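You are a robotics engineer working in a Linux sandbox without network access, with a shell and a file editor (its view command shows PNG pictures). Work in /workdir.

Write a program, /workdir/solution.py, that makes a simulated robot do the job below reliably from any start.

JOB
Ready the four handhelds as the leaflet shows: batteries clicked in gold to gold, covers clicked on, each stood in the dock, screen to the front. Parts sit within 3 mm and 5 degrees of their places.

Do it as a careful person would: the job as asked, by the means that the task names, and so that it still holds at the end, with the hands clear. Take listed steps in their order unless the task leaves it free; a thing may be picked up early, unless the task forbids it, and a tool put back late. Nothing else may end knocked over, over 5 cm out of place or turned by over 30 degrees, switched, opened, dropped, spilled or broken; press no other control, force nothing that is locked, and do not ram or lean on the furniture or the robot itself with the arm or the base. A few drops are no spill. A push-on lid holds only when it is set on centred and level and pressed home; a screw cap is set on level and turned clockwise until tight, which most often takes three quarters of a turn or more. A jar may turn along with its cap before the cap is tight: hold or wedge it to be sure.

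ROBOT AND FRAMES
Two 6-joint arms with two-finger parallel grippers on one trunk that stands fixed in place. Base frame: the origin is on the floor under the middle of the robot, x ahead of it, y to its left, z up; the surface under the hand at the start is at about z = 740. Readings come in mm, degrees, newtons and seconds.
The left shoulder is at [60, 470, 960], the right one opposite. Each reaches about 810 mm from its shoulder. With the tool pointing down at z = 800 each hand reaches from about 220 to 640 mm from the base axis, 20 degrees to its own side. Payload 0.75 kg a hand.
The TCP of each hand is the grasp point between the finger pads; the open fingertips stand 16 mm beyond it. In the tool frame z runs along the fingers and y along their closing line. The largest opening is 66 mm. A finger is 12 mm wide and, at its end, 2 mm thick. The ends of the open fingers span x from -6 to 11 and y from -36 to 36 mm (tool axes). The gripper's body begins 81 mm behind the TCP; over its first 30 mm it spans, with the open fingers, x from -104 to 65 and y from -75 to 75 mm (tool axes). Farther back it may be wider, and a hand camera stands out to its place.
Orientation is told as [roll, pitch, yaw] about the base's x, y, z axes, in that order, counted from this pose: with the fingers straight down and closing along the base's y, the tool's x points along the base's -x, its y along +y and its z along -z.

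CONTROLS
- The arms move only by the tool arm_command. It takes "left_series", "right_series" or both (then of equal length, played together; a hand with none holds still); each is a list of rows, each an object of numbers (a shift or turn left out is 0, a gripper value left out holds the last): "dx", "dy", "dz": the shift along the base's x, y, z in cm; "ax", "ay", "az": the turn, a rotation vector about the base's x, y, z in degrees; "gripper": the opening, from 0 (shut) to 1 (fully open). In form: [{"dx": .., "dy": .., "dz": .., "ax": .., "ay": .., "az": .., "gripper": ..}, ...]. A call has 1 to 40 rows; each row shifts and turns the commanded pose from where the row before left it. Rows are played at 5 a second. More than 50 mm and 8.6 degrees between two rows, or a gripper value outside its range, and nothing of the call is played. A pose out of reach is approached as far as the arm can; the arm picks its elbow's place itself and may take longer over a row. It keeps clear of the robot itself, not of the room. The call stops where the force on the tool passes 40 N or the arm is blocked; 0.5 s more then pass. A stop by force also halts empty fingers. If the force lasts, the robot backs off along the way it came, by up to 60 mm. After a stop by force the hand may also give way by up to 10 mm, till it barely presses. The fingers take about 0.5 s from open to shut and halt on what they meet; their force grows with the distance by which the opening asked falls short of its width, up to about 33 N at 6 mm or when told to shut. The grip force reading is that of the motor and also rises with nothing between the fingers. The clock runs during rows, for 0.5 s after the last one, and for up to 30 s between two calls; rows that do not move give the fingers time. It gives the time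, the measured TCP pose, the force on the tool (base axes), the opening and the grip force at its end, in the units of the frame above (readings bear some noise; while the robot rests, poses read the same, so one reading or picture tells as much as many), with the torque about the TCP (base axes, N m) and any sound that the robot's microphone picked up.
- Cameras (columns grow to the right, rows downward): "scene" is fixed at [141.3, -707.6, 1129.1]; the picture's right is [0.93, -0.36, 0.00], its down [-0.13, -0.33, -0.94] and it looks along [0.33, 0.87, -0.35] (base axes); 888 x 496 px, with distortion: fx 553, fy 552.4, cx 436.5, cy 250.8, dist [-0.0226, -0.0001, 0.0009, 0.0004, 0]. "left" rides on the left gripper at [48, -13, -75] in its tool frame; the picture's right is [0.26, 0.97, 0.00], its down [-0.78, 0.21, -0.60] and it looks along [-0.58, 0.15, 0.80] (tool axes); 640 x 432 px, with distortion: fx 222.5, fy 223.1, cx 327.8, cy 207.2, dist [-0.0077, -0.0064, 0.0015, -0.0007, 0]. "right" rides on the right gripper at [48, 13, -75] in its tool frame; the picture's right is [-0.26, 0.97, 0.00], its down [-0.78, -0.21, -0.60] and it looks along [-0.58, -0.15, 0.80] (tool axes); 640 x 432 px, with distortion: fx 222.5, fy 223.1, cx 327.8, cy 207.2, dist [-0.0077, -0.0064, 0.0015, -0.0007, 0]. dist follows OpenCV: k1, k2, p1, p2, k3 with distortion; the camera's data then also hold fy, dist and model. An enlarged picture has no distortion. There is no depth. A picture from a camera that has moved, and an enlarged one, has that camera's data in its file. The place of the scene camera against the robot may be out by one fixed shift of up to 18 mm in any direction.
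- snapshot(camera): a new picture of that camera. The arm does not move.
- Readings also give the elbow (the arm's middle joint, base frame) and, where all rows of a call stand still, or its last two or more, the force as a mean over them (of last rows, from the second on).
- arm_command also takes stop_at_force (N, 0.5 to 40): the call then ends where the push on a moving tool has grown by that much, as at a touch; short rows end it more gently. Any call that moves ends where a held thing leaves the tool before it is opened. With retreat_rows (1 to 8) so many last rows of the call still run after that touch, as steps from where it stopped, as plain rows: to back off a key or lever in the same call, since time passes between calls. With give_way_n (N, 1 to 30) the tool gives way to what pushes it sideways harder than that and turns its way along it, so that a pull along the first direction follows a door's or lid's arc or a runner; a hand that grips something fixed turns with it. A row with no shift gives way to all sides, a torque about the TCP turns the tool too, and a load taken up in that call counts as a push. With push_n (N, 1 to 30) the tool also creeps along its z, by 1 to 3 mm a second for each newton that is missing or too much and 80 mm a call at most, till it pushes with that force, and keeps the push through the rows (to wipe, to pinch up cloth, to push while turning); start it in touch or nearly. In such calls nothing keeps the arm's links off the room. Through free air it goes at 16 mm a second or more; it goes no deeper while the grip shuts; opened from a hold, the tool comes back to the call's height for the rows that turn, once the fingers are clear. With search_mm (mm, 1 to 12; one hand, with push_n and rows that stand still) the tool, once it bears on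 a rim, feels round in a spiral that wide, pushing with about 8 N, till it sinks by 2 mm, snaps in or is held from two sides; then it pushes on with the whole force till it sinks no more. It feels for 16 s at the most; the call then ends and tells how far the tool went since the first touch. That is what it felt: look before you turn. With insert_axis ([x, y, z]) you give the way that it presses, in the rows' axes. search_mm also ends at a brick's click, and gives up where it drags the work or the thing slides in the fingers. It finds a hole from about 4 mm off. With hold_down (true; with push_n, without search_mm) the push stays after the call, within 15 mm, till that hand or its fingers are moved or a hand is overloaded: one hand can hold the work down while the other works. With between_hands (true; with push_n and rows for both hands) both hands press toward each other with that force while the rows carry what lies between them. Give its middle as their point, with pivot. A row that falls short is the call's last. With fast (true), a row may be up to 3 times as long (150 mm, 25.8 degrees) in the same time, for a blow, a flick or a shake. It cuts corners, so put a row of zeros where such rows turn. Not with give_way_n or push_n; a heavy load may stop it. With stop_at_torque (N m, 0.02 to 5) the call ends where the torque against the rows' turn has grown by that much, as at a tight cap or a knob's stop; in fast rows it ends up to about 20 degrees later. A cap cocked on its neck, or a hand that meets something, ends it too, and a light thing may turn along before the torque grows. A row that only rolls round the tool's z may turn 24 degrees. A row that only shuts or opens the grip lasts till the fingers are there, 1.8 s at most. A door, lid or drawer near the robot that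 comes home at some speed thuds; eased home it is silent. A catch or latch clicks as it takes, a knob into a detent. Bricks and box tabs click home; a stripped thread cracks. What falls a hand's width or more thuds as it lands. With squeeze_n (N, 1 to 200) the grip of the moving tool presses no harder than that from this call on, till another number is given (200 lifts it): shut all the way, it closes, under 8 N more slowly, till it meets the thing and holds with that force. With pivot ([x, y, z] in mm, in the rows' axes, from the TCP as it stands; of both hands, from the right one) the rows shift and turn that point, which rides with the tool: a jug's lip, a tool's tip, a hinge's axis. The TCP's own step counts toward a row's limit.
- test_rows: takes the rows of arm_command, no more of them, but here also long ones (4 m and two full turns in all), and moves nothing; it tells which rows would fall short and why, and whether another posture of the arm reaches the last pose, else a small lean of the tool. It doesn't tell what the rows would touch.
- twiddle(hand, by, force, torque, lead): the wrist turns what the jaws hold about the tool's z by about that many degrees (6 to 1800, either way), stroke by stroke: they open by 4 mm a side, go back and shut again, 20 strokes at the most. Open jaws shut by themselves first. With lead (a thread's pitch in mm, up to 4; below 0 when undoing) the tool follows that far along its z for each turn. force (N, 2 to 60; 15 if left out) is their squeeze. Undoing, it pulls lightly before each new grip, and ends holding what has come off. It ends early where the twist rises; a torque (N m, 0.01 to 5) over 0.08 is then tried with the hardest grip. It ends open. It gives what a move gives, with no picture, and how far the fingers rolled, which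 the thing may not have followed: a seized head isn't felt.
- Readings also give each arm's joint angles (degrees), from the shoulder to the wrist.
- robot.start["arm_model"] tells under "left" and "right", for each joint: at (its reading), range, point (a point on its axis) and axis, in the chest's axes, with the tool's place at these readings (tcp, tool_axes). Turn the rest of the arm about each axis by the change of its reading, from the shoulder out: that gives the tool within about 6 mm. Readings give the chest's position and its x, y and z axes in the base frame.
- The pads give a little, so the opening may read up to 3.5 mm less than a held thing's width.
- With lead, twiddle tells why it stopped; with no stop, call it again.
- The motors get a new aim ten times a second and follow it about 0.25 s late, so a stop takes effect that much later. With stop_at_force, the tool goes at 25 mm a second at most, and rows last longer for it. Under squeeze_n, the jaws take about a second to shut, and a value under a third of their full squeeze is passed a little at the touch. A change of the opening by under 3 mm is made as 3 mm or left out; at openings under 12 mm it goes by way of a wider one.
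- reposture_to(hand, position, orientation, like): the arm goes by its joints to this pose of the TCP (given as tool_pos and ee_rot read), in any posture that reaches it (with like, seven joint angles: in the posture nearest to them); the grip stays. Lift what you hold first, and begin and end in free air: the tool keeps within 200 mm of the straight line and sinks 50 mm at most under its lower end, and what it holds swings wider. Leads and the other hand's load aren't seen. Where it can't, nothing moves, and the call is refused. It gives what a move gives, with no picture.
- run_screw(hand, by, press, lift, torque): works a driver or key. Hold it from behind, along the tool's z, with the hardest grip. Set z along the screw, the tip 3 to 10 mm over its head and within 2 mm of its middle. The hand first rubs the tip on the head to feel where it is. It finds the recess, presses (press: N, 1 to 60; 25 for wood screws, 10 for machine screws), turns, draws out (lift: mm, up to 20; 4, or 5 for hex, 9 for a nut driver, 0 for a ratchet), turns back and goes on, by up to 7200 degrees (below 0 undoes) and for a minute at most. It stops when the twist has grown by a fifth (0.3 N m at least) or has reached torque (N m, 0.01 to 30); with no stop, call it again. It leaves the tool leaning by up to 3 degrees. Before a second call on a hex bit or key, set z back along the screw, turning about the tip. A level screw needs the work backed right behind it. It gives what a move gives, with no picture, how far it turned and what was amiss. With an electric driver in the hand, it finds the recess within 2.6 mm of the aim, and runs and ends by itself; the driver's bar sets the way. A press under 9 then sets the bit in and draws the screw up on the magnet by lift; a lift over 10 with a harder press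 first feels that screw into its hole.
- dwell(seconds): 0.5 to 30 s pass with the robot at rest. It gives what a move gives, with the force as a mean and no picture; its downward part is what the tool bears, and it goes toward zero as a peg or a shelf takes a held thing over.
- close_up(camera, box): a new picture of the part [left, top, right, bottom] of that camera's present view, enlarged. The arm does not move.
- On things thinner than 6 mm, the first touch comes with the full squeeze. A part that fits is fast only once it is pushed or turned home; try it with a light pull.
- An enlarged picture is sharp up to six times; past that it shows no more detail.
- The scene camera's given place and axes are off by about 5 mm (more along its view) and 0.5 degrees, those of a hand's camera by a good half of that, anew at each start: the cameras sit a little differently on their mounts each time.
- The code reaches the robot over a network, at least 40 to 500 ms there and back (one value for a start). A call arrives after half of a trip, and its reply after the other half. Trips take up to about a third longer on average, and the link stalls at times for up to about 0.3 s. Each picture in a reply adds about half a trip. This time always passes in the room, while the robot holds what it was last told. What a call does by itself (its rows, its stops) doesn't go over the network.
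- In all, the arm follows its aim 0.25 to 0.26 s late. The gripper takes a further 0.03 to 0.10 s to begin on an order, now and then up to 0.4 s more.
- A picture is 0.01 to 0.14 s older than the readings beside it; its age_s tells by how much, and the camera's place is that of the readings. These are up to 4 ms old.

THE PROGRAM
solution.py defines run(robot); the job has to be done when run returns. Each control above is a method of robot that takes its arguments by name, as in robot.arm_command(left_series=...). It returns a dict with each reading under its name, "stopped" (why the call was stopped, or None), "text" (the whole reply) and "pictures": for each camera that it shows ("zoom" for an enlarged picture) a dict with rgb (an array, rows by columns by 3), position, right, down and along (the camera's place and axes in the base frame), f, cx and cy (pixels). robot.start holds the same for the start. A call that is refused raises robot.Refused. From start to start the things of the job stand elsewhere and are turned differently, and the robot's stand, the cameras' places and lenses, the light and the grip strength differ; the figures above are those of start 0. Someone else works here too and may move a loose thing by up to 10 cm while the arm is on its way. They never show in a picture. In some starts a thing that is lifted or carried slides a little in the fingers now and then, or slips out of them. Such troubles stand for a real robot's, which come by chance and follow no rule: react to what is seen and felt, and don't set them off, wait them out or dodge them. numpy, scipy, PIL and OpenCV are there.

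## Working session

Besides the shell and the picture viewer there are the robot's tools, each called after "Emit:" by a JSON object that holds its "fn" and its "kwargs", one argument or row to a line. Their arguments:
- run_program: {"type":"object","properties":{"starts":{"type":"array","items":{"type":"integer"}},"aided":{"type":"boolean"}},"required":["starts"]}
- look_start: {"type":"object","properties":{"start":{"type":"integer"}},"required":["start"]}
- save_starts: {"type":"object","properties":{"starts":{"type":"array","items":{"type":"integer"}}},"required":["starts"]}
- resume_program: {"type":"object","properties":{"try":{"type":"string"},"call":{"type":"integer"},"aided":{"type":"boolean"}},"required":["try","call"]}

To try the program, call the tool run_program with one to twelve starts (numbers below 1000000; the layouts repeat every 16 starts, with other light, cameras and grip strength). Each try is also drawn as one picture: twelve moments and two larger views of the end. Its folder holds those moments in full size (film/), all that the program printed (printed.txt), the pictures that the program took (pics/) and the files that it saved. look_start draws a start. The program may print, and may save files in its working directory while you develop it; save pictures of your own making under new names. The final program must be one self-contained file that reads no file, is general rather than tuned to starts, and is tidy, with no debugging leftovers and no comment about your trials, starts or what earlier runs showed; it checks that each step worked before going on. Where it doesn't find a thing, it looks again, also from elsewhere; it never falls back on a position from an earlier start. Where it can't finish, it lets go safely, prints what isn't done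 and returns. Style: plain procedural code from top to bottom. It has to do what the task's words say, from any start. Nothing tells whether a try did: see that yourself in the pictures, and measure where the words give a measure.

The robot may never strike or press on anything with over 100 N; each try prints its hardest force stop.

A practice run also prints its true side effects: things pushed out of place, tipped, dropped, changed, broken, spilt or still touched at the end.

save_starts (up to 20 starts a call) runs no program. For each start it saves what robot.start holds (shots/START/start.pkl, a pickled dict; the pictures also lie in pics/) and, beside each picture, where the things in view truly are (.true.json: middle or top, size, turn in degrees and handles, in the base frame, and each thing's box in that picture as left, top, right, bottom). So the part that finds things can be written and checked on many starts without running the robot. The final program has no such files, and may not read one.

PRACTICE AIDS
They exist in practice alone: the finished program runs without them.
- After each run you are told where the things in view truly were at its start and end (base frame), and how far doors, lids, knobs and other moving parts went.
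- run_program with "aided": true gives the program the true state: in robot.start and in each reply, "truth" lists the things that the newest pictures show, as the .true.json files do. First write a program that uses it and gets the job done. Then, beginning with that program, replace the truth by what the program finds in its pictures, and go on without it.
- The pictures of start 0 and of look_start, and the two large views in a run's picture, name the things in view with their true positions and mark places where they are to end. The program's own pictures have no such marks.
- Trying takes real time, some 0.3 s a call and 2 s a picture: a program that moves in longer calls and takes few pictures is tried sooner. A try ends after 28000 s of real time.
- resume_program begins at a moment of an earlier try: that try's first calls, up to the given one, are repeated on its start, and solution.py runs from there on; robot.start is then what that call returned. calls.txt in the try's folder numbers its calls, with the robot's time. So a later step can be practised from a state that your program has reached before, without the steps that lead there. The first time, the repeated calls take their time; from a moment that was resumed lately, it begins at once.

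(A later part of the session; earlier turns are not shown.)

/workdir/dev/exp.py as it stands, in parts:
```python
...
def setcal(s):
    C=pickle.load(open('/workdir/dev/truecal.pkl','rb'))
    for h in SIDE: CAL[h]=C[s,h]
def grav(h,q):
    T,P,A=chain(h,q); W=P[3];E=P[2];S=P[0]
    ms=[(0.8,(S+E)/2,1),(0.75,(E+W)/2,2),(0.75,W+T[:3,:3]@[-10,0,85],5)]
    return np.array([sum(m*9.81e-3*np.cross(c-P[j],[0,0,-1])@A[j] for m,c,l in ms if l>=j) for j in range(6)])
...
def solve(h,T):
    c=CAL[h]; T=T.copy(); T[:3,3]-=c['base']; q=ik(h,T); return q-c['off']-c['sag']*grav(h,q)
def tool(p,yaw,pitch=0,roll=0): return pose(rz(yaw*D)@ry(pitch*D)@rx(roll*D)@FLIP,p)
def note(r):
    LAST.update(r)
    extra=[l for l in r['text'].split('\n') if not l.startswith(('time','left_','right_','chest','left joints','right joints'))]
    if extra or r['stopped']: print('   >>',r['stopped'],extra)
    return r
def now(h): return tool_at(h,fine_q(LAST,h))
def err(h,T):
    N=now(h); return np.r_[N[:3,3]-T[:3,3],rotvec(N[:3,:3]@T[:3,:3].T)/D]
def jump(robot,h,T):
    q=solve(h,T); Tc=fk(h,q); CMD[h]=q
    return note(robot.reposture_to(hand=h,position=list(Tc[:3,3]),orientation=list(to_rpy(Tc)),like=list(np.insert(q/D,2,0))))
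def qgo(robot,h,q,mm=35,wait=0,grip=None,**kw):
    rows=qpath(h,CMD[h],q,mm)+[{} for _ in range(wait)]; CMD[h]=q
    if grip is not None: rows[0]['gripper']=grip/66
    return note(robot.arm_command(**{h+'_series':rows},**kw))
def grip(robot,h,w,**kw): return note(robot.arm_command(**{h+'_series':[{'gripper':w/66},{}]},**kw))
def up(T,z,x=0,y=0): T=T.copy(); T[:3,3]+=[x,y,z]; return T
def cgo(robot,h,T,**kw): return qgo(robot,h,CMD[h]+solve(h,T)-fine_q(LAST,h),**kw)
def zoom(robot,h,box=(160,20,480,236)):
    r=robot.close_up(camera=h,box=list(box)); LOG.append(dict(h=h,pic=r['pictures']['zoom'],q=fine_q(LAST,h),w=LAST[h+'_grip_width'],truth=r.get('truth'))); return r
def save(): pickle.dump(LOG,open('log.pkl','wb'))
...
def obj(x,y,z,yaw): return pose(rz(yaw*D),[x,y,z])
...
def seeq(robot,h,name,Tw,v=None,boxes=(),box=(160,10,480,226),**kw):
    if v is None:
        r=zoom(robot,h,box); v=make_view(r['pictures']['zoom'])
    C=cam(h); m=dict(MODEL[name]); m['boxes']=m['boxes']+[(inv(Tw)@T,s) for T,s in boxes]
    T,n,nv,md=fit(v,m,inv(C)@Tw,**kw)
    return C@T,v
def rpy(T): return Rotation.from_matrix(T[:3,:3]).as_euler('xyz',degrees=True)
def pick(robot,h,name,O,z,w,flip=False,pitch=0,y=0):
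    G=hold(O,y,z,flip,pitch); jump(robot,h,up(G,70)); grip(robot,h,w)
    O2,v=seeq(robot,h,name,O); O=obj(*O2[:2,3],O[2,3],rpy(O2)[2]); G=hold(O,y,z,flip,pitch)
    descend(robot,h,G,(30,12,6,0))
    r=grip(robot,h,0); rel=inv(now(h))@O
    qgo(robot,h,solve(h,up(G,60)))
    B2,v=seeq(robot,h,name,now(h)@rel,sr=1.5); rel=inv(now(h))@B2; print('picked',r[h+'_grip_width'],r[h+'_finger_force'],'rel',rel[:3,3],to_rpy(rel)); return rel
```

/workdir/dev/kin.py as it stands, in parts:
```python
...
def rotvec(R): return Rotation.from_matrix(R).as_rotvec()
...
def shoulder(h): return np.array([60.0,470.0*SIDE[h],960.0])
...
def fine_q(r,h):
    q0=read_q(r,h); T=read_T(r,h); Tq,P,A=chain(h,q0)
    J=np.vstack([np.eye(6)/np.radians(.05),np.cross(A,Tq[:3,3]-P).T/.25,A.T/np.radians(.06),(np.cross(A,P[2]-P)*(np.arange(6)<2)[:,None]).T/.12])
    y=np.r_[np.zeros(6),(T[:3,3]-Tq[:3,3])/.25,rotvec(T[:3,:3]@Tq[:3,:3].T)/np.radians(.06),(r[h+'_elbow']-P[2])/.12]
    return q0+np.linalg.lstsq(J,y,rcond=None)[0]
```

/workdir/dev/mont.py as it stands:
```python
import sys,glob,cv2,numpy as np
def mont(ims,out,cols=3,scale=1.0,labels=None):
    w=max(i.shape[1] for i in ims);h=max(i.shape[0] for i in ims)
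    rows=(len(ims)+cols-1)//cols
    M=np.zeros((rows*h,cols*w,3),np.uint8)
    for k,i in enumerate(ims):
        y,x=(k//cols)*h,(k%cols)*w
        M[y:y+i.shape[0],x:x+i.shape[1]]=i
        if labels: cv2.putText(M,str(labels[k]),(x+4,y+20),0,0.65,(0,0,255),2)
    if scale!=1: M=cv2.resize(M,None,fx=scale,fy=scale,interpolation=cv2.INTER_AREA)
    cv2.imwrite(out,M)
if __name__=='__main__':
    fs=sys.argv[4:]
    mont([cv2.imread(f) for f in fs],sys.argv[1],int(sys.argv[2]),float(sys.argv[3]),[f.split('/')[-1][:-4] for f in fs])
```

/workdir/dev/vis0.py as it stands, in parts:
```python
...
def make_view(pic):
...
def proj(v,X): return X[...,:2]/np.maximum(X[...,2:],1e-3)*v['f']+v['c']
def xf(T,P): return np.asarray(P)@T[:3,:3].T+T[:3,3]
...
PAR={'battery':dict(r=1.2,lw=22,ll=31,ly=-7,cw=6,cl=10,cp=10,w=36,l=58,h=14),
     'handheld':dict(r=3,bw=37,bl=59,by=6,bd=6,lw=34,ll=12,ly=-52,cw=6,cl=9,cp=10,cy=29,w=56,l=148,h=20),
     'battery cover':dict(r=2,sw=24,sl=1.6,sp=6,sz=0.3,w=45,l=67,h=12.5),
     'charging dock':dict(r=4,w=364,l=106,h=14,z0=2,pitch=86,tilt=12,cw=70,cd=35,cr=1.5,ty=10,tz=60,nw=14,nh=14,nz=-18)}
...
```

```bash
cd /workdir; cat > dev/j5.py <<'E'
import sys,pickle; sys.path.insert(0,'/workdir/dev')
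from exp import *
from scipy.optimize import least_squares
np.set_printoptions(precision=2,suppress=True,linewidth=220)
for s in (2,9):
  L=pickle.load(open(f'runs/012_start{s}/log.pkl','rb'))
  for h in ('left','right'):
    X=[l for l in L if l[0]==h]; G=np.array([grav(h,l[2]) for l in X]); Js=[jac(h,l[2]) for l in X]
    act=np.array([fk(h,l[2])[:3,3]-fk(h,l[1])[:3,3] for l in X]); actr=np.array([rotvec(fk(h,l[2])[:3,:3]@fk(h,l[1])[:3,:3].T)/D for l in X])
    def sim(x):
        w0=x[:6]; w1=np.r_[0,x[6:8],0,0,0]; sg=np.r_[0,x[8:10],0,x[10],0]; p=np.zeros(6); c=X[0][1]/D; out=[]
        for l,g,J in zip(X,G,Js):
            w=np.abs(w0+w1*np.abs(g))
            seq=[l[1]/D] if l[3]!='dither' else [l[1]/D+np.array([.6,1.4,-1,.6,.8,.8])*a for a in (1,-.85,.7,-.55,.4,-.25,.1,0)]
            for cn in seq: p=np.clip(p+cn-c,-w,w); c=cn
            out.append(J@((-p+sg*g)*D))
        return np.array(out)
    def f(x):
        o=sim(x); return np.c_[o[:,:3]-act,(o[:,3:]/D-actr)*2][1:].ravel()
    sol=least_squares(f,np.r_[.3,.5,.3,.1,.1,.2,.1,.1,.3,.3,.3],loss='soft_l1',diff_step=1e-2)
    R=sol.fun.reshape(-1,6); tag=np.array([l[3] for l in X])[1:]
    print(s,h,sol.x,'rms',R.std(0),'raw',act.std(0),'diff',np.diff(R,axis=0).std(0)[:3]/2**.5, 'g',G.mean(0))
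    for t in ('far','down','rand','dither'): print('    ',t,R[tag==t].mean(0)[:3],R[tag==t].std(0)[:3])
E
python3 dev/j5.py
```

```text
2 left [ 0.25  0.04  0.7   0.08  0.12  0.22  0.1  -0.09  0.19  0.09  1.24] rms [1.16 1.27 1.33 0.42 0.33 0.32] raw [2.22 2.42 5.88] diff [0.66 0.8  0.95] g [ 0.    6.65  3.08  0.06  0.03 -0.  ]
     far [0.1  0.07 0.07] [1.06 1.06 1.06]
     down [ 0.38  0.07 -0.77] [1.21 1.45 1.41]
     rand [-0.68 -0.21 -0.06] [1.19 1.28 1.29]
     dither [-0.2  -0.42  0.56] [0.77 1.19 1.34]
2 right [0.25 0.09 0.43 0.1  0.11 0.26 0.09 0.01 0.19 0.15 0.26] rms [1.06 1.08 1.24 0.37 0.31 0.32] raw [1.99 2.3  5.81] diff [0.61 0.76 0.86] g [0.   6.04 2.97 0.04 0.05 0.  ]
     far [-0.62  0.82  0.22] [0.79 1.14 0.41]
     down [-0.27  0.41 -0.56] [1.27 1.4  0.86]
     rand [-0.87  0.54  0.01] [1.09 1.1  1.22]
     dither [-0.58  0.16  0.44] [0.86 0.81 1.4 ]
9 left [ 0.28  0.19  1.04  0.14  0.09  0.25  0.08 -0.2   0.18  0.16  2.3 ] rms [1.12 1.16 1.68 0.48 0.32 0.34] raw [2.07 2.3  6.4 ] diff [0.81 0.92 1.36] g [ 0.    6.67  3.06  0.06  0.02 -0.  ]
     far [ 0.12 -0.05  0.79] [1.57 0.94 1.18]
     down [-0.02  0.34 -1.09] [0.83 1.16 1.26]
     rand [-0.04 -0.16  0.09] [1.15 1.2  1.7 ]
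     dither [-0.03  0.09  0.13] [0.86 0.92 1.63]
9 right [ 0.3  -0.04  0.59  0.04  0.08  0.32  0.1  -0.04  0.18  0.16 -2.72] rms [1.3  1.21 2.22 0.48 0.33 0.31] raw [2.19 2.28 6.37] diff [0.77 0.96 1.74] g [0.   7.5  3.2  0.03 0.06 0.  ]
     far [-0.07 -0.25  1.64] [3.23 0.83 2.18]
     down [-0.14 -0.1  -2.88] [1.82 1.57 1.63]
     rand [-0.11 -0.15 -0.03] [1.12 1.23 2.02]
     dither [ 0.74 -0.71  0.54] [0.94 0.93 2.53]
```

```bash
cd /workdir; cat >> dev/exp.py <<'E'
def band(h,q):
    g=grav(h,q); return np.array([.27,.1+.09*abs(g[1]),.45,.08,.1,.25])*D, np.array([0,.19,.13,0,0,0])*g*D
PLAY={}
def mgo(robot,h,T,gain=1.0,**kw):
    """model-based step: crosses each joint's dead band"""
    q=fine_q(LAST,h); dq=(solve(h,T)-q)*gain; w,sag=band(h,q); p=PLAY.setdefault(h,np.zeros(6))
    want=np.where(np.abs(dq)>.04*D,np.sign(dq)*w,p)
    frac=np.clip(np.abs(dq)/(.15*D),0,1)
    c=CMD[h]+dq+(want-p)*frac
    return pgo(robot,h,c,**kw)
def pgo(robot,h,c,**kw):
    w,sag=band(h,c); PLAY[h]=np.clip(PLAY.get(h,np.zeros(6))+c-CMD[h],-w,w); return qgo(robot,h,c,**kw)
E
cat > solution.py <<'E'
import sys; sys.path.insert(0,'/workdir/dev')
from exp import *
def run(robot):
    setcal(2); h='left'; rng=np.random.default_rng(1)
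    jump(robot,'right',tool([330,-450,950],0))
    rel=pick(robot,h,'battery',obj(335,373,747,-39),16,52)
    H=obj(312,230.3,750,-81.8); seat=obj(0,5.5,12,0)
    for off in ((3.5,0),(-3,0),(0,3),(0,-3),(2.3,2),(-2.3,-2),(-2,2.3),(2,-2.3)):
        P=lambda:H@obj(*off,0,0)@seat@inv(rel)
        pgo(robot,h,solve(h,up(P(),45))); mgo(robot,h,up(P(),25)); mgo(robot,h,up(P(),14))
        B,v=seeq(robot,h,'battery',now(h)@rel,sr=1); rel=inv(now(h))@B
        H2,_=seeq(robot,h,'handheld',H,v,[(B,(38,60,15))],sr=.4,sp=4); H=obj(*H2[:3,3],rpy(H2)[2])
        S=H@seat; out=[(inv(S)@now(h)@rel)[:3,3]]
        for z in (11,9,7):
            mgo(robot,h,up(P(),z)); out.append((inv(S)@now(h)@rel)[:3,3])
        print(off,*out)
        r=note(robot.arm_command(left_series=[{}]*5,push_n=5,search_mm=5)); t=r['time']
        B,v=seeq(robot,h,'battery',now(h)@rel,sr=1); H2,_=seeq(robot,h,'handheld',H,v,[(B,(38,60,15))],sr=.4,sp=4)
        print('    ',t,LAST[h+'_force'],'seen',(inv(H2@seat)@B)[:3,3],rpy(inv(H2)@B),'moved',(inv(H)@H2)[:3,3])
        if 'snap' in r['text']: break
        H=obj(*H2[:3,3],rpy(H2)[2]); jump(robot,h,up(now(h),40))
    save()
E
```

```text
(no output)
```

Emit:
{"fn": "run_program", "kwargs": {
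  "starts": [2]
}}

```text
start 2: the program ran to its end; ended at 28 s after 20 calls; force stops 0; side effects: hh cell0 is still touched; picture: runs/014_start2/film.png
truly, at the start (base frame, mm): charging dock middle [557.0, 74.0, 771.0], turned -105.0 degrees; handheld middle [312.0, 230.0, 750.0], turned -82.0 degrees; handheld middle [296.0, 121.0, 750.0], turned -97.0 degrees; handheld middle [316.0, 12.0, 750.0], turned -88.0 degrees; handheld middle [313.0, -87.0, 750.0], turned -75.0 degrees; battery middle [335.0, 373.0, 747.0], turned -39.0 degrees; battery cover middle [298.0, -198.0, 746.0], turned 151.0 degrees; battery middle [454.0, 377.0, 747.0], turned -169.0 degrees; battery cover middle [415.0, -373.0, 746.0], turned -97.0 degrees; battery middle [546.0, 374.0, 747.0], turned 61.0 degrees; battery cover middle [532.0, -185.0, 746.0], turned -54.0 degrees; battery middle [374.0, 520.0, 747.0], turned 91.0 degrees; battery cover middle [392.0, -266.0, 746.0], turned -100.0 degrees
truly, at the end (base frame, mm): charging dock middle [557.0, 74.0, 771.0], turned -105.0 degrees; handheld middle [314.0, 231.0, 750.0], turned -80.0 degrees; handheld middle [296.0, 121.0, 750.0], turned -97.0 degrees; handheld middle [316.0, 12.0, 750.0], turned -88.0 degrees; handheld middle [313.0, -87.0, 750.0], turned -75.0 degrees; battery middle [320.0, 232.0, 762.0], turned -80.0 degrees; battery cover middle [298.0, -198.0, 746.0], turned 151.0 degrees; battery middle [454.0, 377.0, 747.0], turned -169.0 degrees; battery cover middle [415.0, -373.0, 746.0], turned -97.0 degrees; battery middle [546.0, 374.0, 747.0], turned 61.0 degrees; battery cover middle [532.0, -185.0, 746.0], turned -54.0 degrees; battery middle [374.0, 520.0, 747.0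], turned 91.0 degrees; battery cover middle [392.0, -266.0, 746.0], turned -100.0 degrees
   at [-2.1  1.   0.2  0.3  0.6  0.2] [-3.8, 1.4, 2.7]
picked 35.0 27.5 rel [-0.8  1.6 16.5] [-0.3 -0.4 90.7]
(3.5, 0) [ 3.4 -0.6 13.1] [ 2.6 -0.7 10.5] [4.6 2.  9. ] [3.  0.5 6.6]
   >> stopped in row 5 (left hand): it sank and bears again, or is held from two sides; the commanded pose is now the measured one ['the left tool went since the first touch: [1.3, 5.3, -7.2]', 'heard: snap', 'stopped in row 5 (left hand): it sank and bears again, or is held from two sides; the commanded pose is now the measured one']
     27.8 [0.7, -0.6, 1.0] seen [-0.2  0.2  0.7] [-0.4 -0.8  0.6] moved [-0.9  2.1 -0.7]
```

```bash
cd /workdir; cat >> dev/exp.py <<'E'
def resync(h): CMD[h]=fine_q(LAST,h); PLAY[h]=np.zeros(6)
def scene(robot,box=(200,0,700,280)): robot.close_up(camera='scene',box=list(box))
def fitpart(robot,h,name,rel,H,seat,off=(0,0),clear=5,boxes=(),push=14):
    P=lambda:H@obj(*off,0,0)@seat@inv(rel)
    pgo(robot,h,solve(h,up(P(),clear+40))); mgo(robot,h,up(P(),clear+20)); mgo(robot,h,up(P(),clear+9))
    size=(PAR[name]['w']+2,PAR[name]['l']+2,15)
    B,v=seeq(robot,h,name,now(h)@rel,sr=1); rel=inv(now(h))@B
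    H2,_=seeq(robot,h,'handheld',H,v,[(B,size),*boxes],sr=.4,sp=4); H=obj(*H2[:3,3],rpy(H2)[2])
    S=H@seat; out=[(inv(S)@now(h)@rel)[:3,3]]
    for z in (6,4,2):
        mgo(robot,h,up(P(),clear+z)); out.append((inv(S)@now(h)@rel)[:3,3])
    print(off,*out)
    r=note(robot.arm_command(**{h+'_series':[{}]*5},push_n=push,search_mm=5)); t=r['time']; resync(h)
    B,v=seeq(robot,h,name,now(h)@rel,sr=1); H2,_=seeq(robot,h,'handheld',H,v,[(B,size),*boxes],sr=.4,sp=4)
    print('    ',t,LAST[h+'_force'],'seen',(inv(H2@seat)@B)[:3,3],rpy(inv(H2)@B),'moved',(inv(H)@H2)[:3,3])
    return obj(*H2[:2,3],750,rpy(H2)[2])
E
cat > solution.py <<'E'
import sys; sys.path.insert(0,'/workdir/dev')
from exp import *
def run(robot):
    setcal(2); h='left'
    jump(robot,'right',tool([330,-450,950],0))
    rel=pick(robot,h,'battery',obj(335,373,747,-39),15,52,pitch=-15)
    H=fitpart(robot,h,'battery',rel,obj(316,12,750,-88),obj(0,6,12,0),(-2,-2))
    grip(robot,h,52); jump(robot,h,up(now(h),50)); zoom(robot,h); jump(robot,h,tool([330,400,950],0))
    h='right'
    rel=pick(robot,h,'battery cover',obj(392,-266,746.3,-100),13,60,pitch=-15)
    H=fitpart(robot,h,'battery cover',rel,H,obj(0,6,16.3,0),(2,2),9,[(H@obj(0,6,12,0),(38,60,15))])
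    grip(robot,h,60); jump(robot,h,up(now(h),50)); zoom(robot,h); scene(robot,(300,200,560,346)); print(H)
    save()
E
```

```text
(no output)
```

Emit:
{"fn": "run_program", "kwargs": {
  "starts": [2]
}}

```text
start 2: the program ran to its end; ended at 50 s after 47 calls; force stops 0; side effects: none; picture: runs/015_start2/film.png
truly, at the start (base frame, mm): charging dock middle [557.0, 74.0, 771.0], turned -105.0 degrees; handheld middle [312.0, 230.0, 750.0], turned -82.0 degrees; handheld middle [296.0, 121.0, 750.0], turned -97.0 degrees; handheld middle [316.0, 12.0, 750.0], turned -88.0 degrees; handheld middle [313.0, -87.0, 750.0], turned -75.0 degrees; battery middle [335.0, 373.0, 747.0], turned -39.0 degrees; battery cover middle [298.0, -198.0, 746.0], turned 151.0 degrees; battery middle [454.0, 377.0, 747.0], turned -169.0 degrees; battery cover middle [415.0, -373.0, 746.0], turned -97.0 degrees; battery middle [546.0, 374.0, 747.0], turned 61.0 degrees; battery cover middle [532.0, -185.0, 746.0], turned -54.0 degrees; battery middle [374.0, 520.0, 747.0], turned 91.0 degrees; battery cover middle [392.0, -266.0, 746.0], turned -100.0 degrees
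truly, at the end (base frame, mm): charging dock middle [557.0, 74.0, 771.0], turned -105.0 degrees; handheld middle [312.0, 230.0, 750.0], turned -82.0 degrees; handheld middle [296.0, 121.0, 750.0], turned -97.0 degrees; handheld middle [323.0, 6.0, 750.0], turned -89.0 degrees; handheld middle [313.0, -87.0, 750.0], turned -75.0 degrees; battery middle [329.0, 6.0, 762.0], turned -89.0 degrees; battery cover middle [298.0, -198.0, 746.0], turned 151.0 degrees; battery middle [454.0, 377.0, 747.0], turned -169.0 degrees; battery cover middle [415.0, -373.0, 746.0], turned -97.0 degrees; battery middle [546.0, 374.0, 747.0], turned 61.0 degrees; battery cover middle [532.0, -185.0, 746.0], turned -54.0 degrees; battery middle [374.0, 520.0, 747.0], turned 91.0 degrees; battery cover middle [329.0, 23.0, 770.0], turned -89.0 degrees
   at [-0.4  0.3  0.6  0.1  0.2  0.2] [-0.3, 0.1, 2.6]
picked 35.0 27.5 rel [ 4.   1.7 15.6] [14.6 -0.  90.3]
(-2, -2) [-1.2 -3.5 13.4] [-1.9 -1.4 11.1] [-5.  -2.2  5.8] [-1.7 -0.8  5.9]
   >> stopped in row 5 (left hand): it sank and bears again, or is held from two sides; the commanded pose is now the measured one ['the left tool went since the first touch: [4.0, 0.9, -5.2]', 'stopped in row 5 (left hand): it sank and bears again, or is held from two sides; the commanded pose is now the measured one']
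     26.6 [0.5, 0.3, -1.0] seen [7.8 5.9 0.9] [ 0.2 -4.1 -0.4] moved [-0.9  0.   2.3]
   at [-1.1  0.1 -1.3 -0.   0.3  0.1] [-0.6, 0.8, 2.8]
picked 44.5 26.4 rel [ 1.9  0.5 11.1] [14.6 -0.2 90.2]
(2, 2) [ 0.8  1.9 18.5] [ 2.   2.7 17.5] [ 1.4  5.2 17. ] [ 1.5  4.9 16.5]
   >> stopped in row 5 (right hand): it sank and bears again, or is held from two sides; the commanded pose is now the measured one ['the right tool went since the first touch: [-0.3, 0.1, -0.6]', 'heard: snap', 'stopped in row 5 (right hand): it sank and bears again, or is held from two sides; the commanded pose is now the measured one']
     47.8 [-0.7, 0.2, 1.3] seen [ 1.8  4.2 17.2] [ 0.9  0.3 -0.3] moved [0. 0. 0.]
[[  0.    1.    0.  316.3]
 [ -1.    0.    0.   13.9]
 [  0.    0.    1.  750. ]
 [  0.    0.    0.    1. ]]
```

```bash
cd /workdir; python3 dev/mont.py /tmp/a.png 3 0.7 $(ls runs/015_start2/pics/*_zoom.png | tail -9)
```

```text
(no output)
```

View /tmp/a.png

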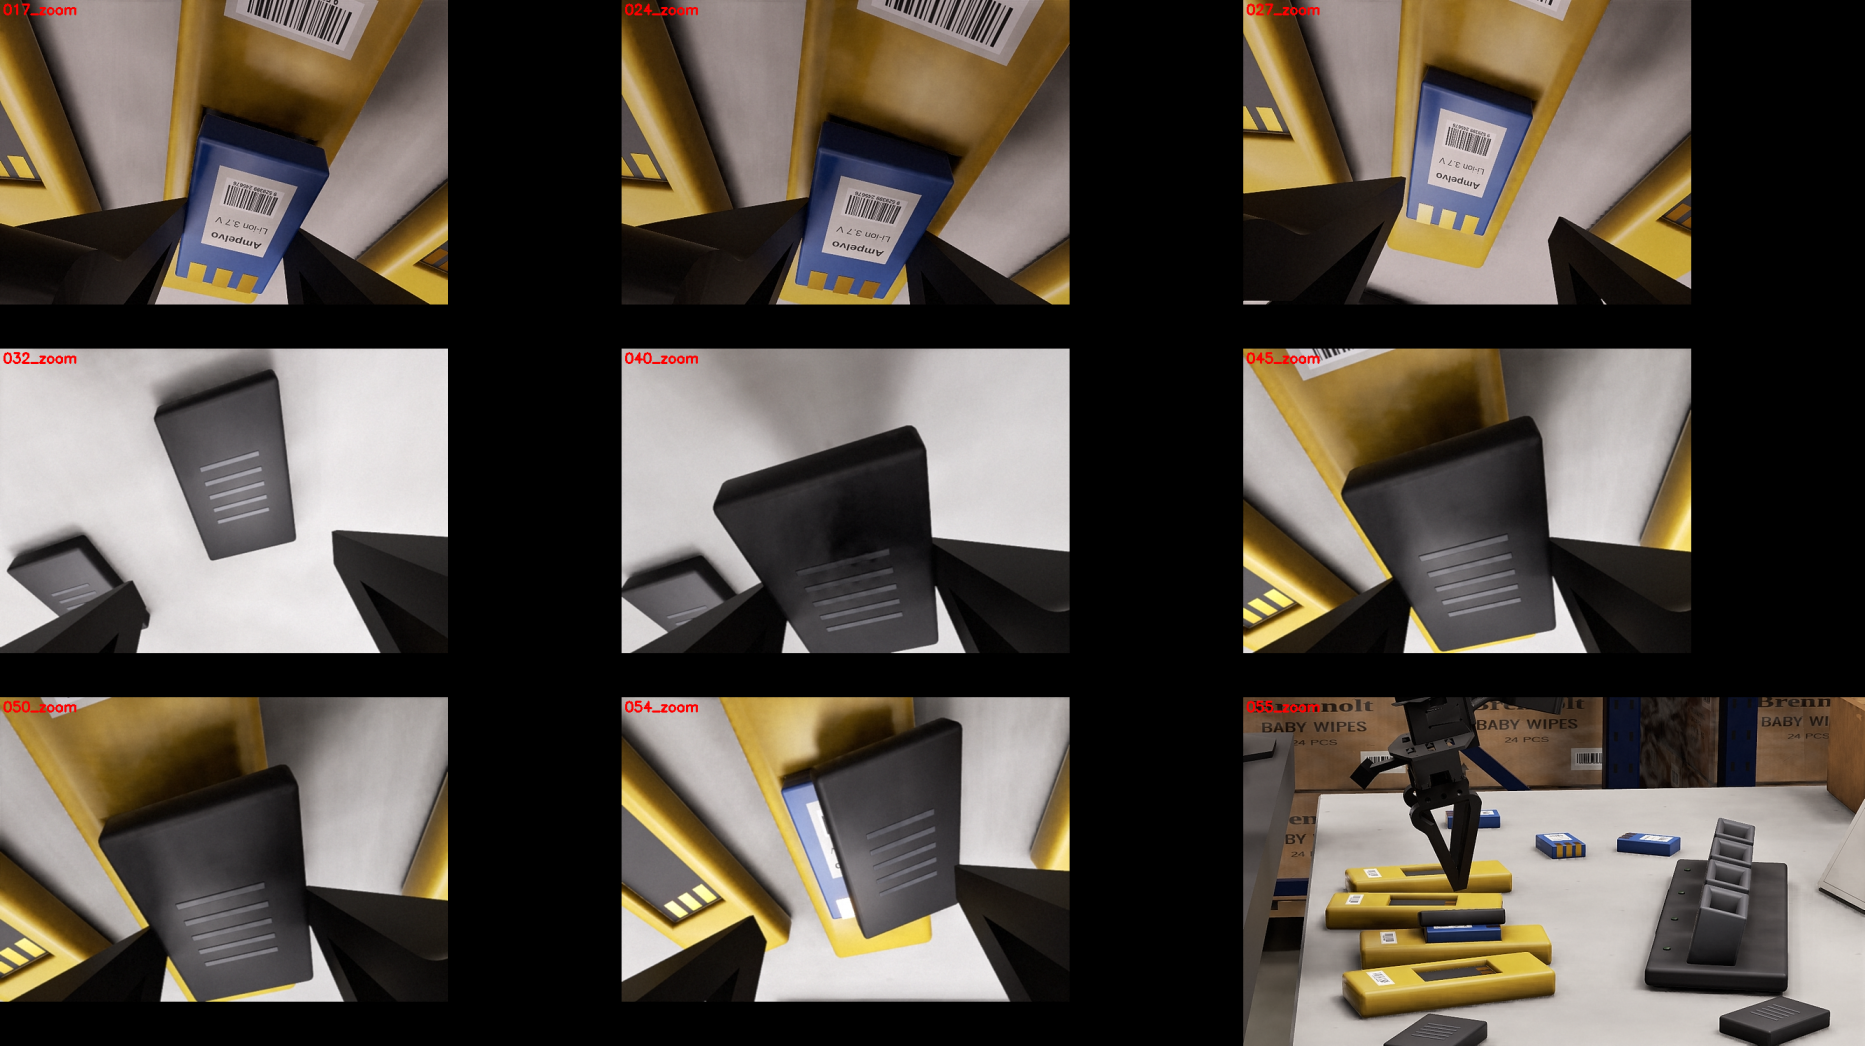

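```bash
cd /workdir; cat > solution.py <<'E'
import sys; sys.path.insert(0,'/workdir/dev')
from exp import *
def run(robot):
    setcal(2); rng=np.random.default_rng(int(robot.start['left_tool_pos'][0]*10)); R={}
    jump(robot,'right',tool([330,-450,950],0)); h='left'
    jump(robot,h,tool([330,250,900],0))
    for k in range(9):
        p=np.r_[rng.uniform(270,380),rng.uniform(-30,300),880]; T=tool(p,rng.uniform(-20,20),rng.choice([0,-15]))
        u=p-shoulder(h); u[2]=0; u/=np.linalg.norm(u); t=np.array([-u[1],u[0],0])
        for name,slant,gain in (('vert',0*u,1),('vert.6',0*u,.6),('out',.4*u+.4*t,.8),('in',-.5*u+.4*t,.8),('out2',.8*u+.6*t,.8)):
            W=lambda z:up(T,z,*(slant[:2]*z))
            qgo(robot,h,solve(h,W(60))); cgo(robot,h,W(30)); cgo(robot,h,W(15)); E=[]; zp=15
            for z in (10,6,3,0):
                q=fine_q(LAST,h); qp=solve(h,W(zp))
                qgo(robot,h,CMD[h]+solve(h,W(z))-qp+gain*(qp-q)); E.append(err(h,W(z))[:3]); zp=z
            qgo(robot,h,CMD[h]+solve(h,up(T,-3))-solve(h,T)); E.append(err(h,up(T,-3))[:3])
            R.setdefault(name,[]).append(np.array(E)@np.array([u,t,[0,0,1]]).T)
    np.set_printoptions(precision=2)
    for n in R: print(n,'rms',*np.sqrt((np.array(R[n])**2).mean(0)),'mean',*np.array(R[n]).mean(0)[-2:])
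E
```

```text
(no output)
```

Emit:
{"fn": "run_program", "kwargs": {
  "starts": [2,9]
}}

```text
start 2: the program ran to its end; ended at 316 s after 362 calls; force stops 0; side effects: none; picture: runs/016_start2/film.png
truly, at the start (base frame, mm): charging dock middle [557.0, 74.0, 771.0], turned -105.0 degrees; handheld middle [312.0, 230.0, 750.0], turned -82.0 degrees; handheld middle [296.0, 121.0, 750.0], turned -97.0 degrees; handheld middle [316.0, 12.0, 750.0], turned -88.0 degrees; handheld middle [313.0, -87.0, 750.0], turned -75.0 degrees; battery middle [335.0, 373.0, 747.0], turned -39.0 degrees; battery cover middle [298.0, -198.0, 746.0], turned 151.0 degrees; battery middle [454.0, 377.0, 747.0], turned -169.0 degrees; battery cover middle [415.0, -373.0, 746.0], turned -97.0 degrees; battery middle [546.0, 374.0, 747.0], turned 61.0 degrees; battery cover middle [532.0, -185.0, 746.0], turned -54.0 degrees; battery middle [374.0, 520.0, 747.0], turned 91.0 degrees; battery cover middle [392.0, -266.0, 746.0], turned -100.0 degrees
truly, at the end (base frame, mm): charging dock middle [557.0, 74.0, 771.0], turned -105.0 degrees; handheld middle [312.0, 230.0, 750.0], turned -82.0 degrees; handheld middle [296.0, 121.0, 750.0], turned -97.0 degrees; handheld middle [316.0, 12.0, 750.0], turned -88.0 degrees; handheld middle [313.0, -87.0, 750.0], turned -75.0 degrees; battery middle [335.0, 373.0, 747.0], turned -39.0 degrees; battery cover middle [298.0, -198.0, 746.0], turned 151.0 degrees; battery middle [454.0, 377.0, 747.0], turned -169.0 degrees; battery cover middle [415.0, -373.0, 746.0], turned -97.0 degrees; battery middle [546.0, 374.0, 747.0], turned 61.0 degrees; battery cover middle [532.0, -185.0, 746.0], turned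 -54.0 degrees; battery middle [374.0, 520.0, 747.0], turned 91.0 degrees; battery cover middle [392.0, -266.0, 746.0], turned -100.0 degrees
vert rms [1.42 1.   1.48] [1.07 1.04 1.11] [1.19 1.1  1.06] [1.47 0.49 1.22] [1.58 0.55 1.6 ] mean [0.84 0.1  0.4 ] [0.66 0.09 0.62]
vert.6 rms [0.73 0.39 4.73] [0.87 0.61 3.22] [0.86 0.46 1.78] [0.93 0.75 1.2 ] [0.9  0.63 0.79] mean [ 0.05 -0.1   0.12] [0.2  0.1  0.28]
out rms [0.61 0.47 1.85] [0.94 1.14 1.69] [0.77 1.04 2.39] [0.54 0.61 1.89] [1.11 0.68 3.29] mean [0.31 0.2  1.45] [ 0.82 -0.02  2.58]
in rms [0.84 0.61 0.46] [0.91 0.68 0.91] [0.93 0.64 0.78] [1.15 0.4  1.1 ] [1.31 0.67 1.7 ] mean [ 0.42 -0.04  0.23] [ 1.14 -0.09  1.12]
out2 rms [0.67 1.26 0.82] [0.74 1.01 1.01] [0.86 0.96 1.56] [0.67 0.78 1.39] [0.71 0.87 2.61] mean [ 0.14 -0.48  0.46] [-0.07 -0.79  2.27]

start 9: the program ran to its end; ended at 465 s after 362 calls; force stops 0; side effects: none; picture: runs/016_start9/film.png
truly, at the start (base frame, mm): charging dock middle [513.0, -15.0, 771.0], turned -83.0 degrees; handheld middle [318.0, 117.0, 750.0], turned -101.0 degrees; handheld middle [343.0, 23.0, 750.0], turned -88.0 degrees; handheld middle [307.0, -63.0, 750.0], turned -99.0 degrees; handheld middle [303.0, -180.0, 750.0], turned -101.0 degrees; battery middle [255.0, 221.0, 747.0], turned 172.0 degrees; battery cover middle [302.0, -280.0, 746.0], turned 83.0 degrees; battery middle [369.0, 221.0, 747.0], turned 167.0 degrees; battery cover middle [282.0, -401.0, 746.0], turned -56.0 degrees; battery middle [514.0, 273.0, 747.0], turned -63.0 degrees; battery cover middle [556.0, -276.0, 746.0], turned -164.0 degrees; battery middle [380.0, 355.0, 747.0], turned 99.0 degrees; battery cover middle [510.0, -433.0, 746.0], turned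 -85.0 degrees
truly, at the end (base frame, mm): charging dock middle [513.0, -15.0, 771.0], turned -83.0 degrees; handheld middle [318.0, 117.0, 750.0], turned -101.0 degrees; handheld middle [343.0, 23.0, 750.0], turned -88.0 degrees; handheld middle [307.0, -63.0, 750.0], turned -99.0 degrees; handheld middle [303.0, -180.0, 750.0], turned -101.0 degrees; battery middle [255.0, 221.0, 747.0], turned 172.0 degrees; battery cover middle [302.0, -280.0, 746.0], turned 83.0 degrees; battery middle [369.0, 221.0, 747.0], turned 167.0 degrees; battery cover middle [282.0, -401.0, 746.0], turned -56.0 degrees; battery middle [514.0, 273.0, 747.0], turned -63.0 degrees; battery cover middle [556.0, -276.0, 746.0], turned -164.0 degrees; battery middle [380.0, 355.0, 747.0], turned 99.0 degrees; battery cover middle [510.0, -433.0, 746.0], turned -85.0 degrees
vert rms [0.86 0.83 1.31] [0.75 1.14 0.68] [0.64 1.03 0.81] [0.96 0.95 1.19] [1.11 1.04 1.49] mean [ 0.31 -0.12 -0.07] [ 0.63 -0.31  0.33]
vert.6 rms [0.73 0.97 1.76] [0.68 1.04 0.9 ] [0.76 0.85 1.1 ] [1.2  0.76 1.06] [0.94 0.64 0.99] mean [ 0.03  0.09 -0.06] [0.27 0.05 0.39]
out rms [1.12 0.66 3.15] [1.02 0.94 3.14] [0.58 0.77 2.31] [0.67 0.79 1.16] [0.87 0.7  2.19] mean [0.01 0.36 0.22] [-0.15 -0.07  1.02]
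in rms [1.62 0.6  1.07] [1.45 0.64 1.13] [1.12 0.33 0.9 ] [1.37 0.6  1.35] [2.06 0.72 1.55] mean [0.14 0.03 0.07] [ 1.53 -0.31  0.85]
out2 rms [0.6  0.8  1.03] [0.81 1.11 1.88] [0.37 0.72 1.07] [0.71 0.76 0.91] [0.91 0.83 2.22] mean [-0.11 -0.01  0.15] [ 0.13 -0.22  2.  ]
```

```bash
cd /workdir; cat > dev/f3.py <<'E'
import sys,pickle; sys.path.insert(0,'/workdir/dev')
from exp import *; from mont import mont
C=pickle.load(open('/workdir/dev/truecal.pkl','rb'))
D_=pickle.load(open('/tmp/fing.pkl','rb'))
print([(s,h,round(w),round(p['f'])) for s,h,p,w in D_])
SEC=[(14.5,-2,9,-.3,2.8),(-17,-13,15.5,2,16),(-29,-18,21,3,24),(-33,-19,28,3,27),(-52,-22,29,2,28),(-66,-22,25,-8,30)]
ims=[]
sel=[d for d in D_ if d[0]==2 and d[1]=='left'][:3]+[d for d in D_ if d[0]==9 and d[1]=='right'][:3]
for s,h,pic,w in sel:
    v=make_view(pic); im=(255*(v['rgb'][...,::-1]/255.)**.5).astype(np.uint8).copy(); T=inv(C[s,h]['mount'])
    for sg in (-1,1):
        for a,b in zip(SEC[:-1],SEC[1:]):
            H=np.array([[x,sg*(w/2+y),c[0]] for c in (a,b) for x in c[1:3] for y in c[3:]])
            hull=cv2.convexHull(proj(v,xf(T,H)).astype(np.float32)); cv2.polylines(im,[np.round(hull).astype(np.int32)],True,(0,255,0))
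    ims.append(im)
mont(ims,'/tmp/a.png',3)
E
python3 dev/f3.py
```

```text
[(2, 'left', 66, 192), (2, 'left', 66, 192), (2, 'left', 56, 192), (2, 'left', 45, 192), (2, 'left', 36, 192), (2, 'left', 20, 192), (2, 'left', 0, 192), (2, 'right', 66, 192), (2, 'right', 66, 192), (2, 'right', 56, 192), (2, 'right', 45, 192), (2, 'right', 36, 192), (2, 'right', 20, 192), (2, 'right', 0, 192), (9, 'left', 66, 192), (9, 'left', 66, 192), (9, 'left', 56, 192), (9, 'left', 45, 192), (9, 'left', 36, 192), (9, 'left', 20, 192), (9, 'left', 0, 192), (9, 'right', 66, 192), (9, 'right', 66, 192), (9, 'right', 56, 192), (9, 'right', 45, 192), (9, 'right', 36, 192), (9, 'right', 20, 192), (9, 'right', 0, 192), (27, 'left', 66, 192), (27, 'left', 66, 192), (27, 'left', 56, 192), (27, 'left', 45, 192), (27, 'left', 36, 192), (27, 'left', 20, 192), (27, 'left', 0, 192), (27, 'right', 66, 192), (27, 'right', 66, 192), (27, 'right', 56, 192), (27, 'right', 45, 192), (27, 'right', 36, 192), (27, 'right', 20, 192), (27, 'right', 0, 192)]
```

View /tmp/a.png

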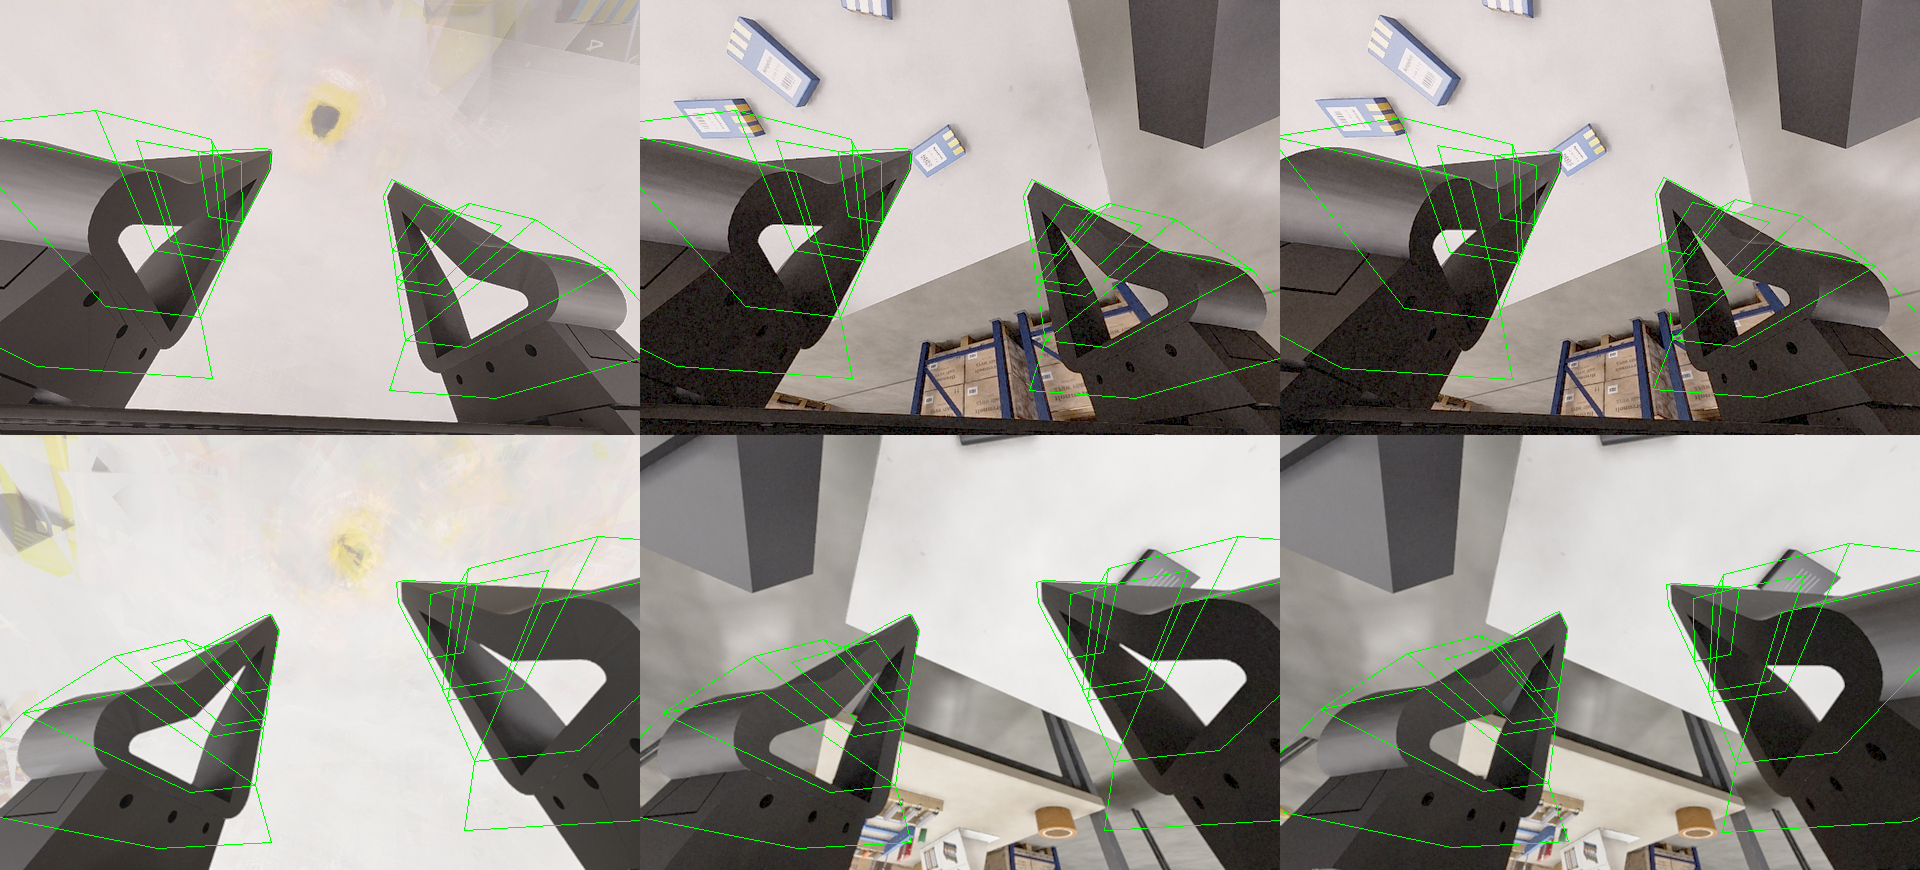

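```bash
cd /workdir; python3 - <<'E'
import sys,pickle; sys.path.insert(0,'/workdir/dev')
from exp import *
np.set_printoptions(precision=3)
for s in (2,9,27):
    L=pickle.load(open(f'runs/006_start{s}/log.pkl','rb'))
    for h in SIDE:
        G=[]
        for l in L:
            if l['h']==h:
                C=make_view(l['pic'])['cam']; T=inv(fk(h,fine_q(l['r'],h)))@C; G.append(T)
        G=np.array(G); print(s,h,G[:,:3,3].mean(0),G[:,:3,3].std(0),np.std([rotvec(g[:3,:3]@G[0,:3,:3].T) for g in G],0)/D)
print({k:v for k,v in L[0]['pic'].items() if k!='rgb'})
S=pickle.load(open('shots/2/start.pkl','rb')); print({k:v for k,v in S['pictures']['left'].items() if k!='rgb'})
E
```

```text
2 left [ 48.61  -12.219 -74.58 ] [0.476 0.557 0.23 ] [0.065 0.057 0.03 ]
2 right [ 47.604  12.978 -74.141] [0.385 0.503 0.265] [0.08  0.059 0.043]
9 left [ 48.594 -13.128 -74.56 ] [0.514 0.298 0.254] [0.057 0.062 0.024]
9 right [ 48.416  13.142 -74.325] [0.384 0.292 0.249] [0.046 0.053 0.034]
27 left [ 48.813 -12.987 -74.598] [0.498 0.396 0.226] [0.032 0.03  0.032]
27 right [ 48.293  13.365 -74.153] [0.474 0.442 0.277] [0.033 0.032 0.031]
{'position': array([302.5, -30.4, 928.6]), 'right': array([-0.786,  0.56 ,  0.261]), 'down': array([0.515, 0.358, 0.779]), 'along': array([ 0.343,  0.747, -0.57 ]), 'f': 191.5, 'cx': 331.7, 'cy': 208.8, 'age_s': 0.086}
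{'position': array([ 283.6,  108. , 1081.5]), 'right': array([-0.251,  0.968,  0.02 ]), 'down': array([0.783, 0.191, 0.591]), 'along': array([ 0.569,  0.164, -0.806]), 'f': 222.5, 'cx': 327.8, 'cy': 207.2, 'fy': 223.1, 'dist': array([-0.008, -0.006,  0.002, -0.001,  0.   ]), 'model': 'radial', 'age_s': 0.041}
```

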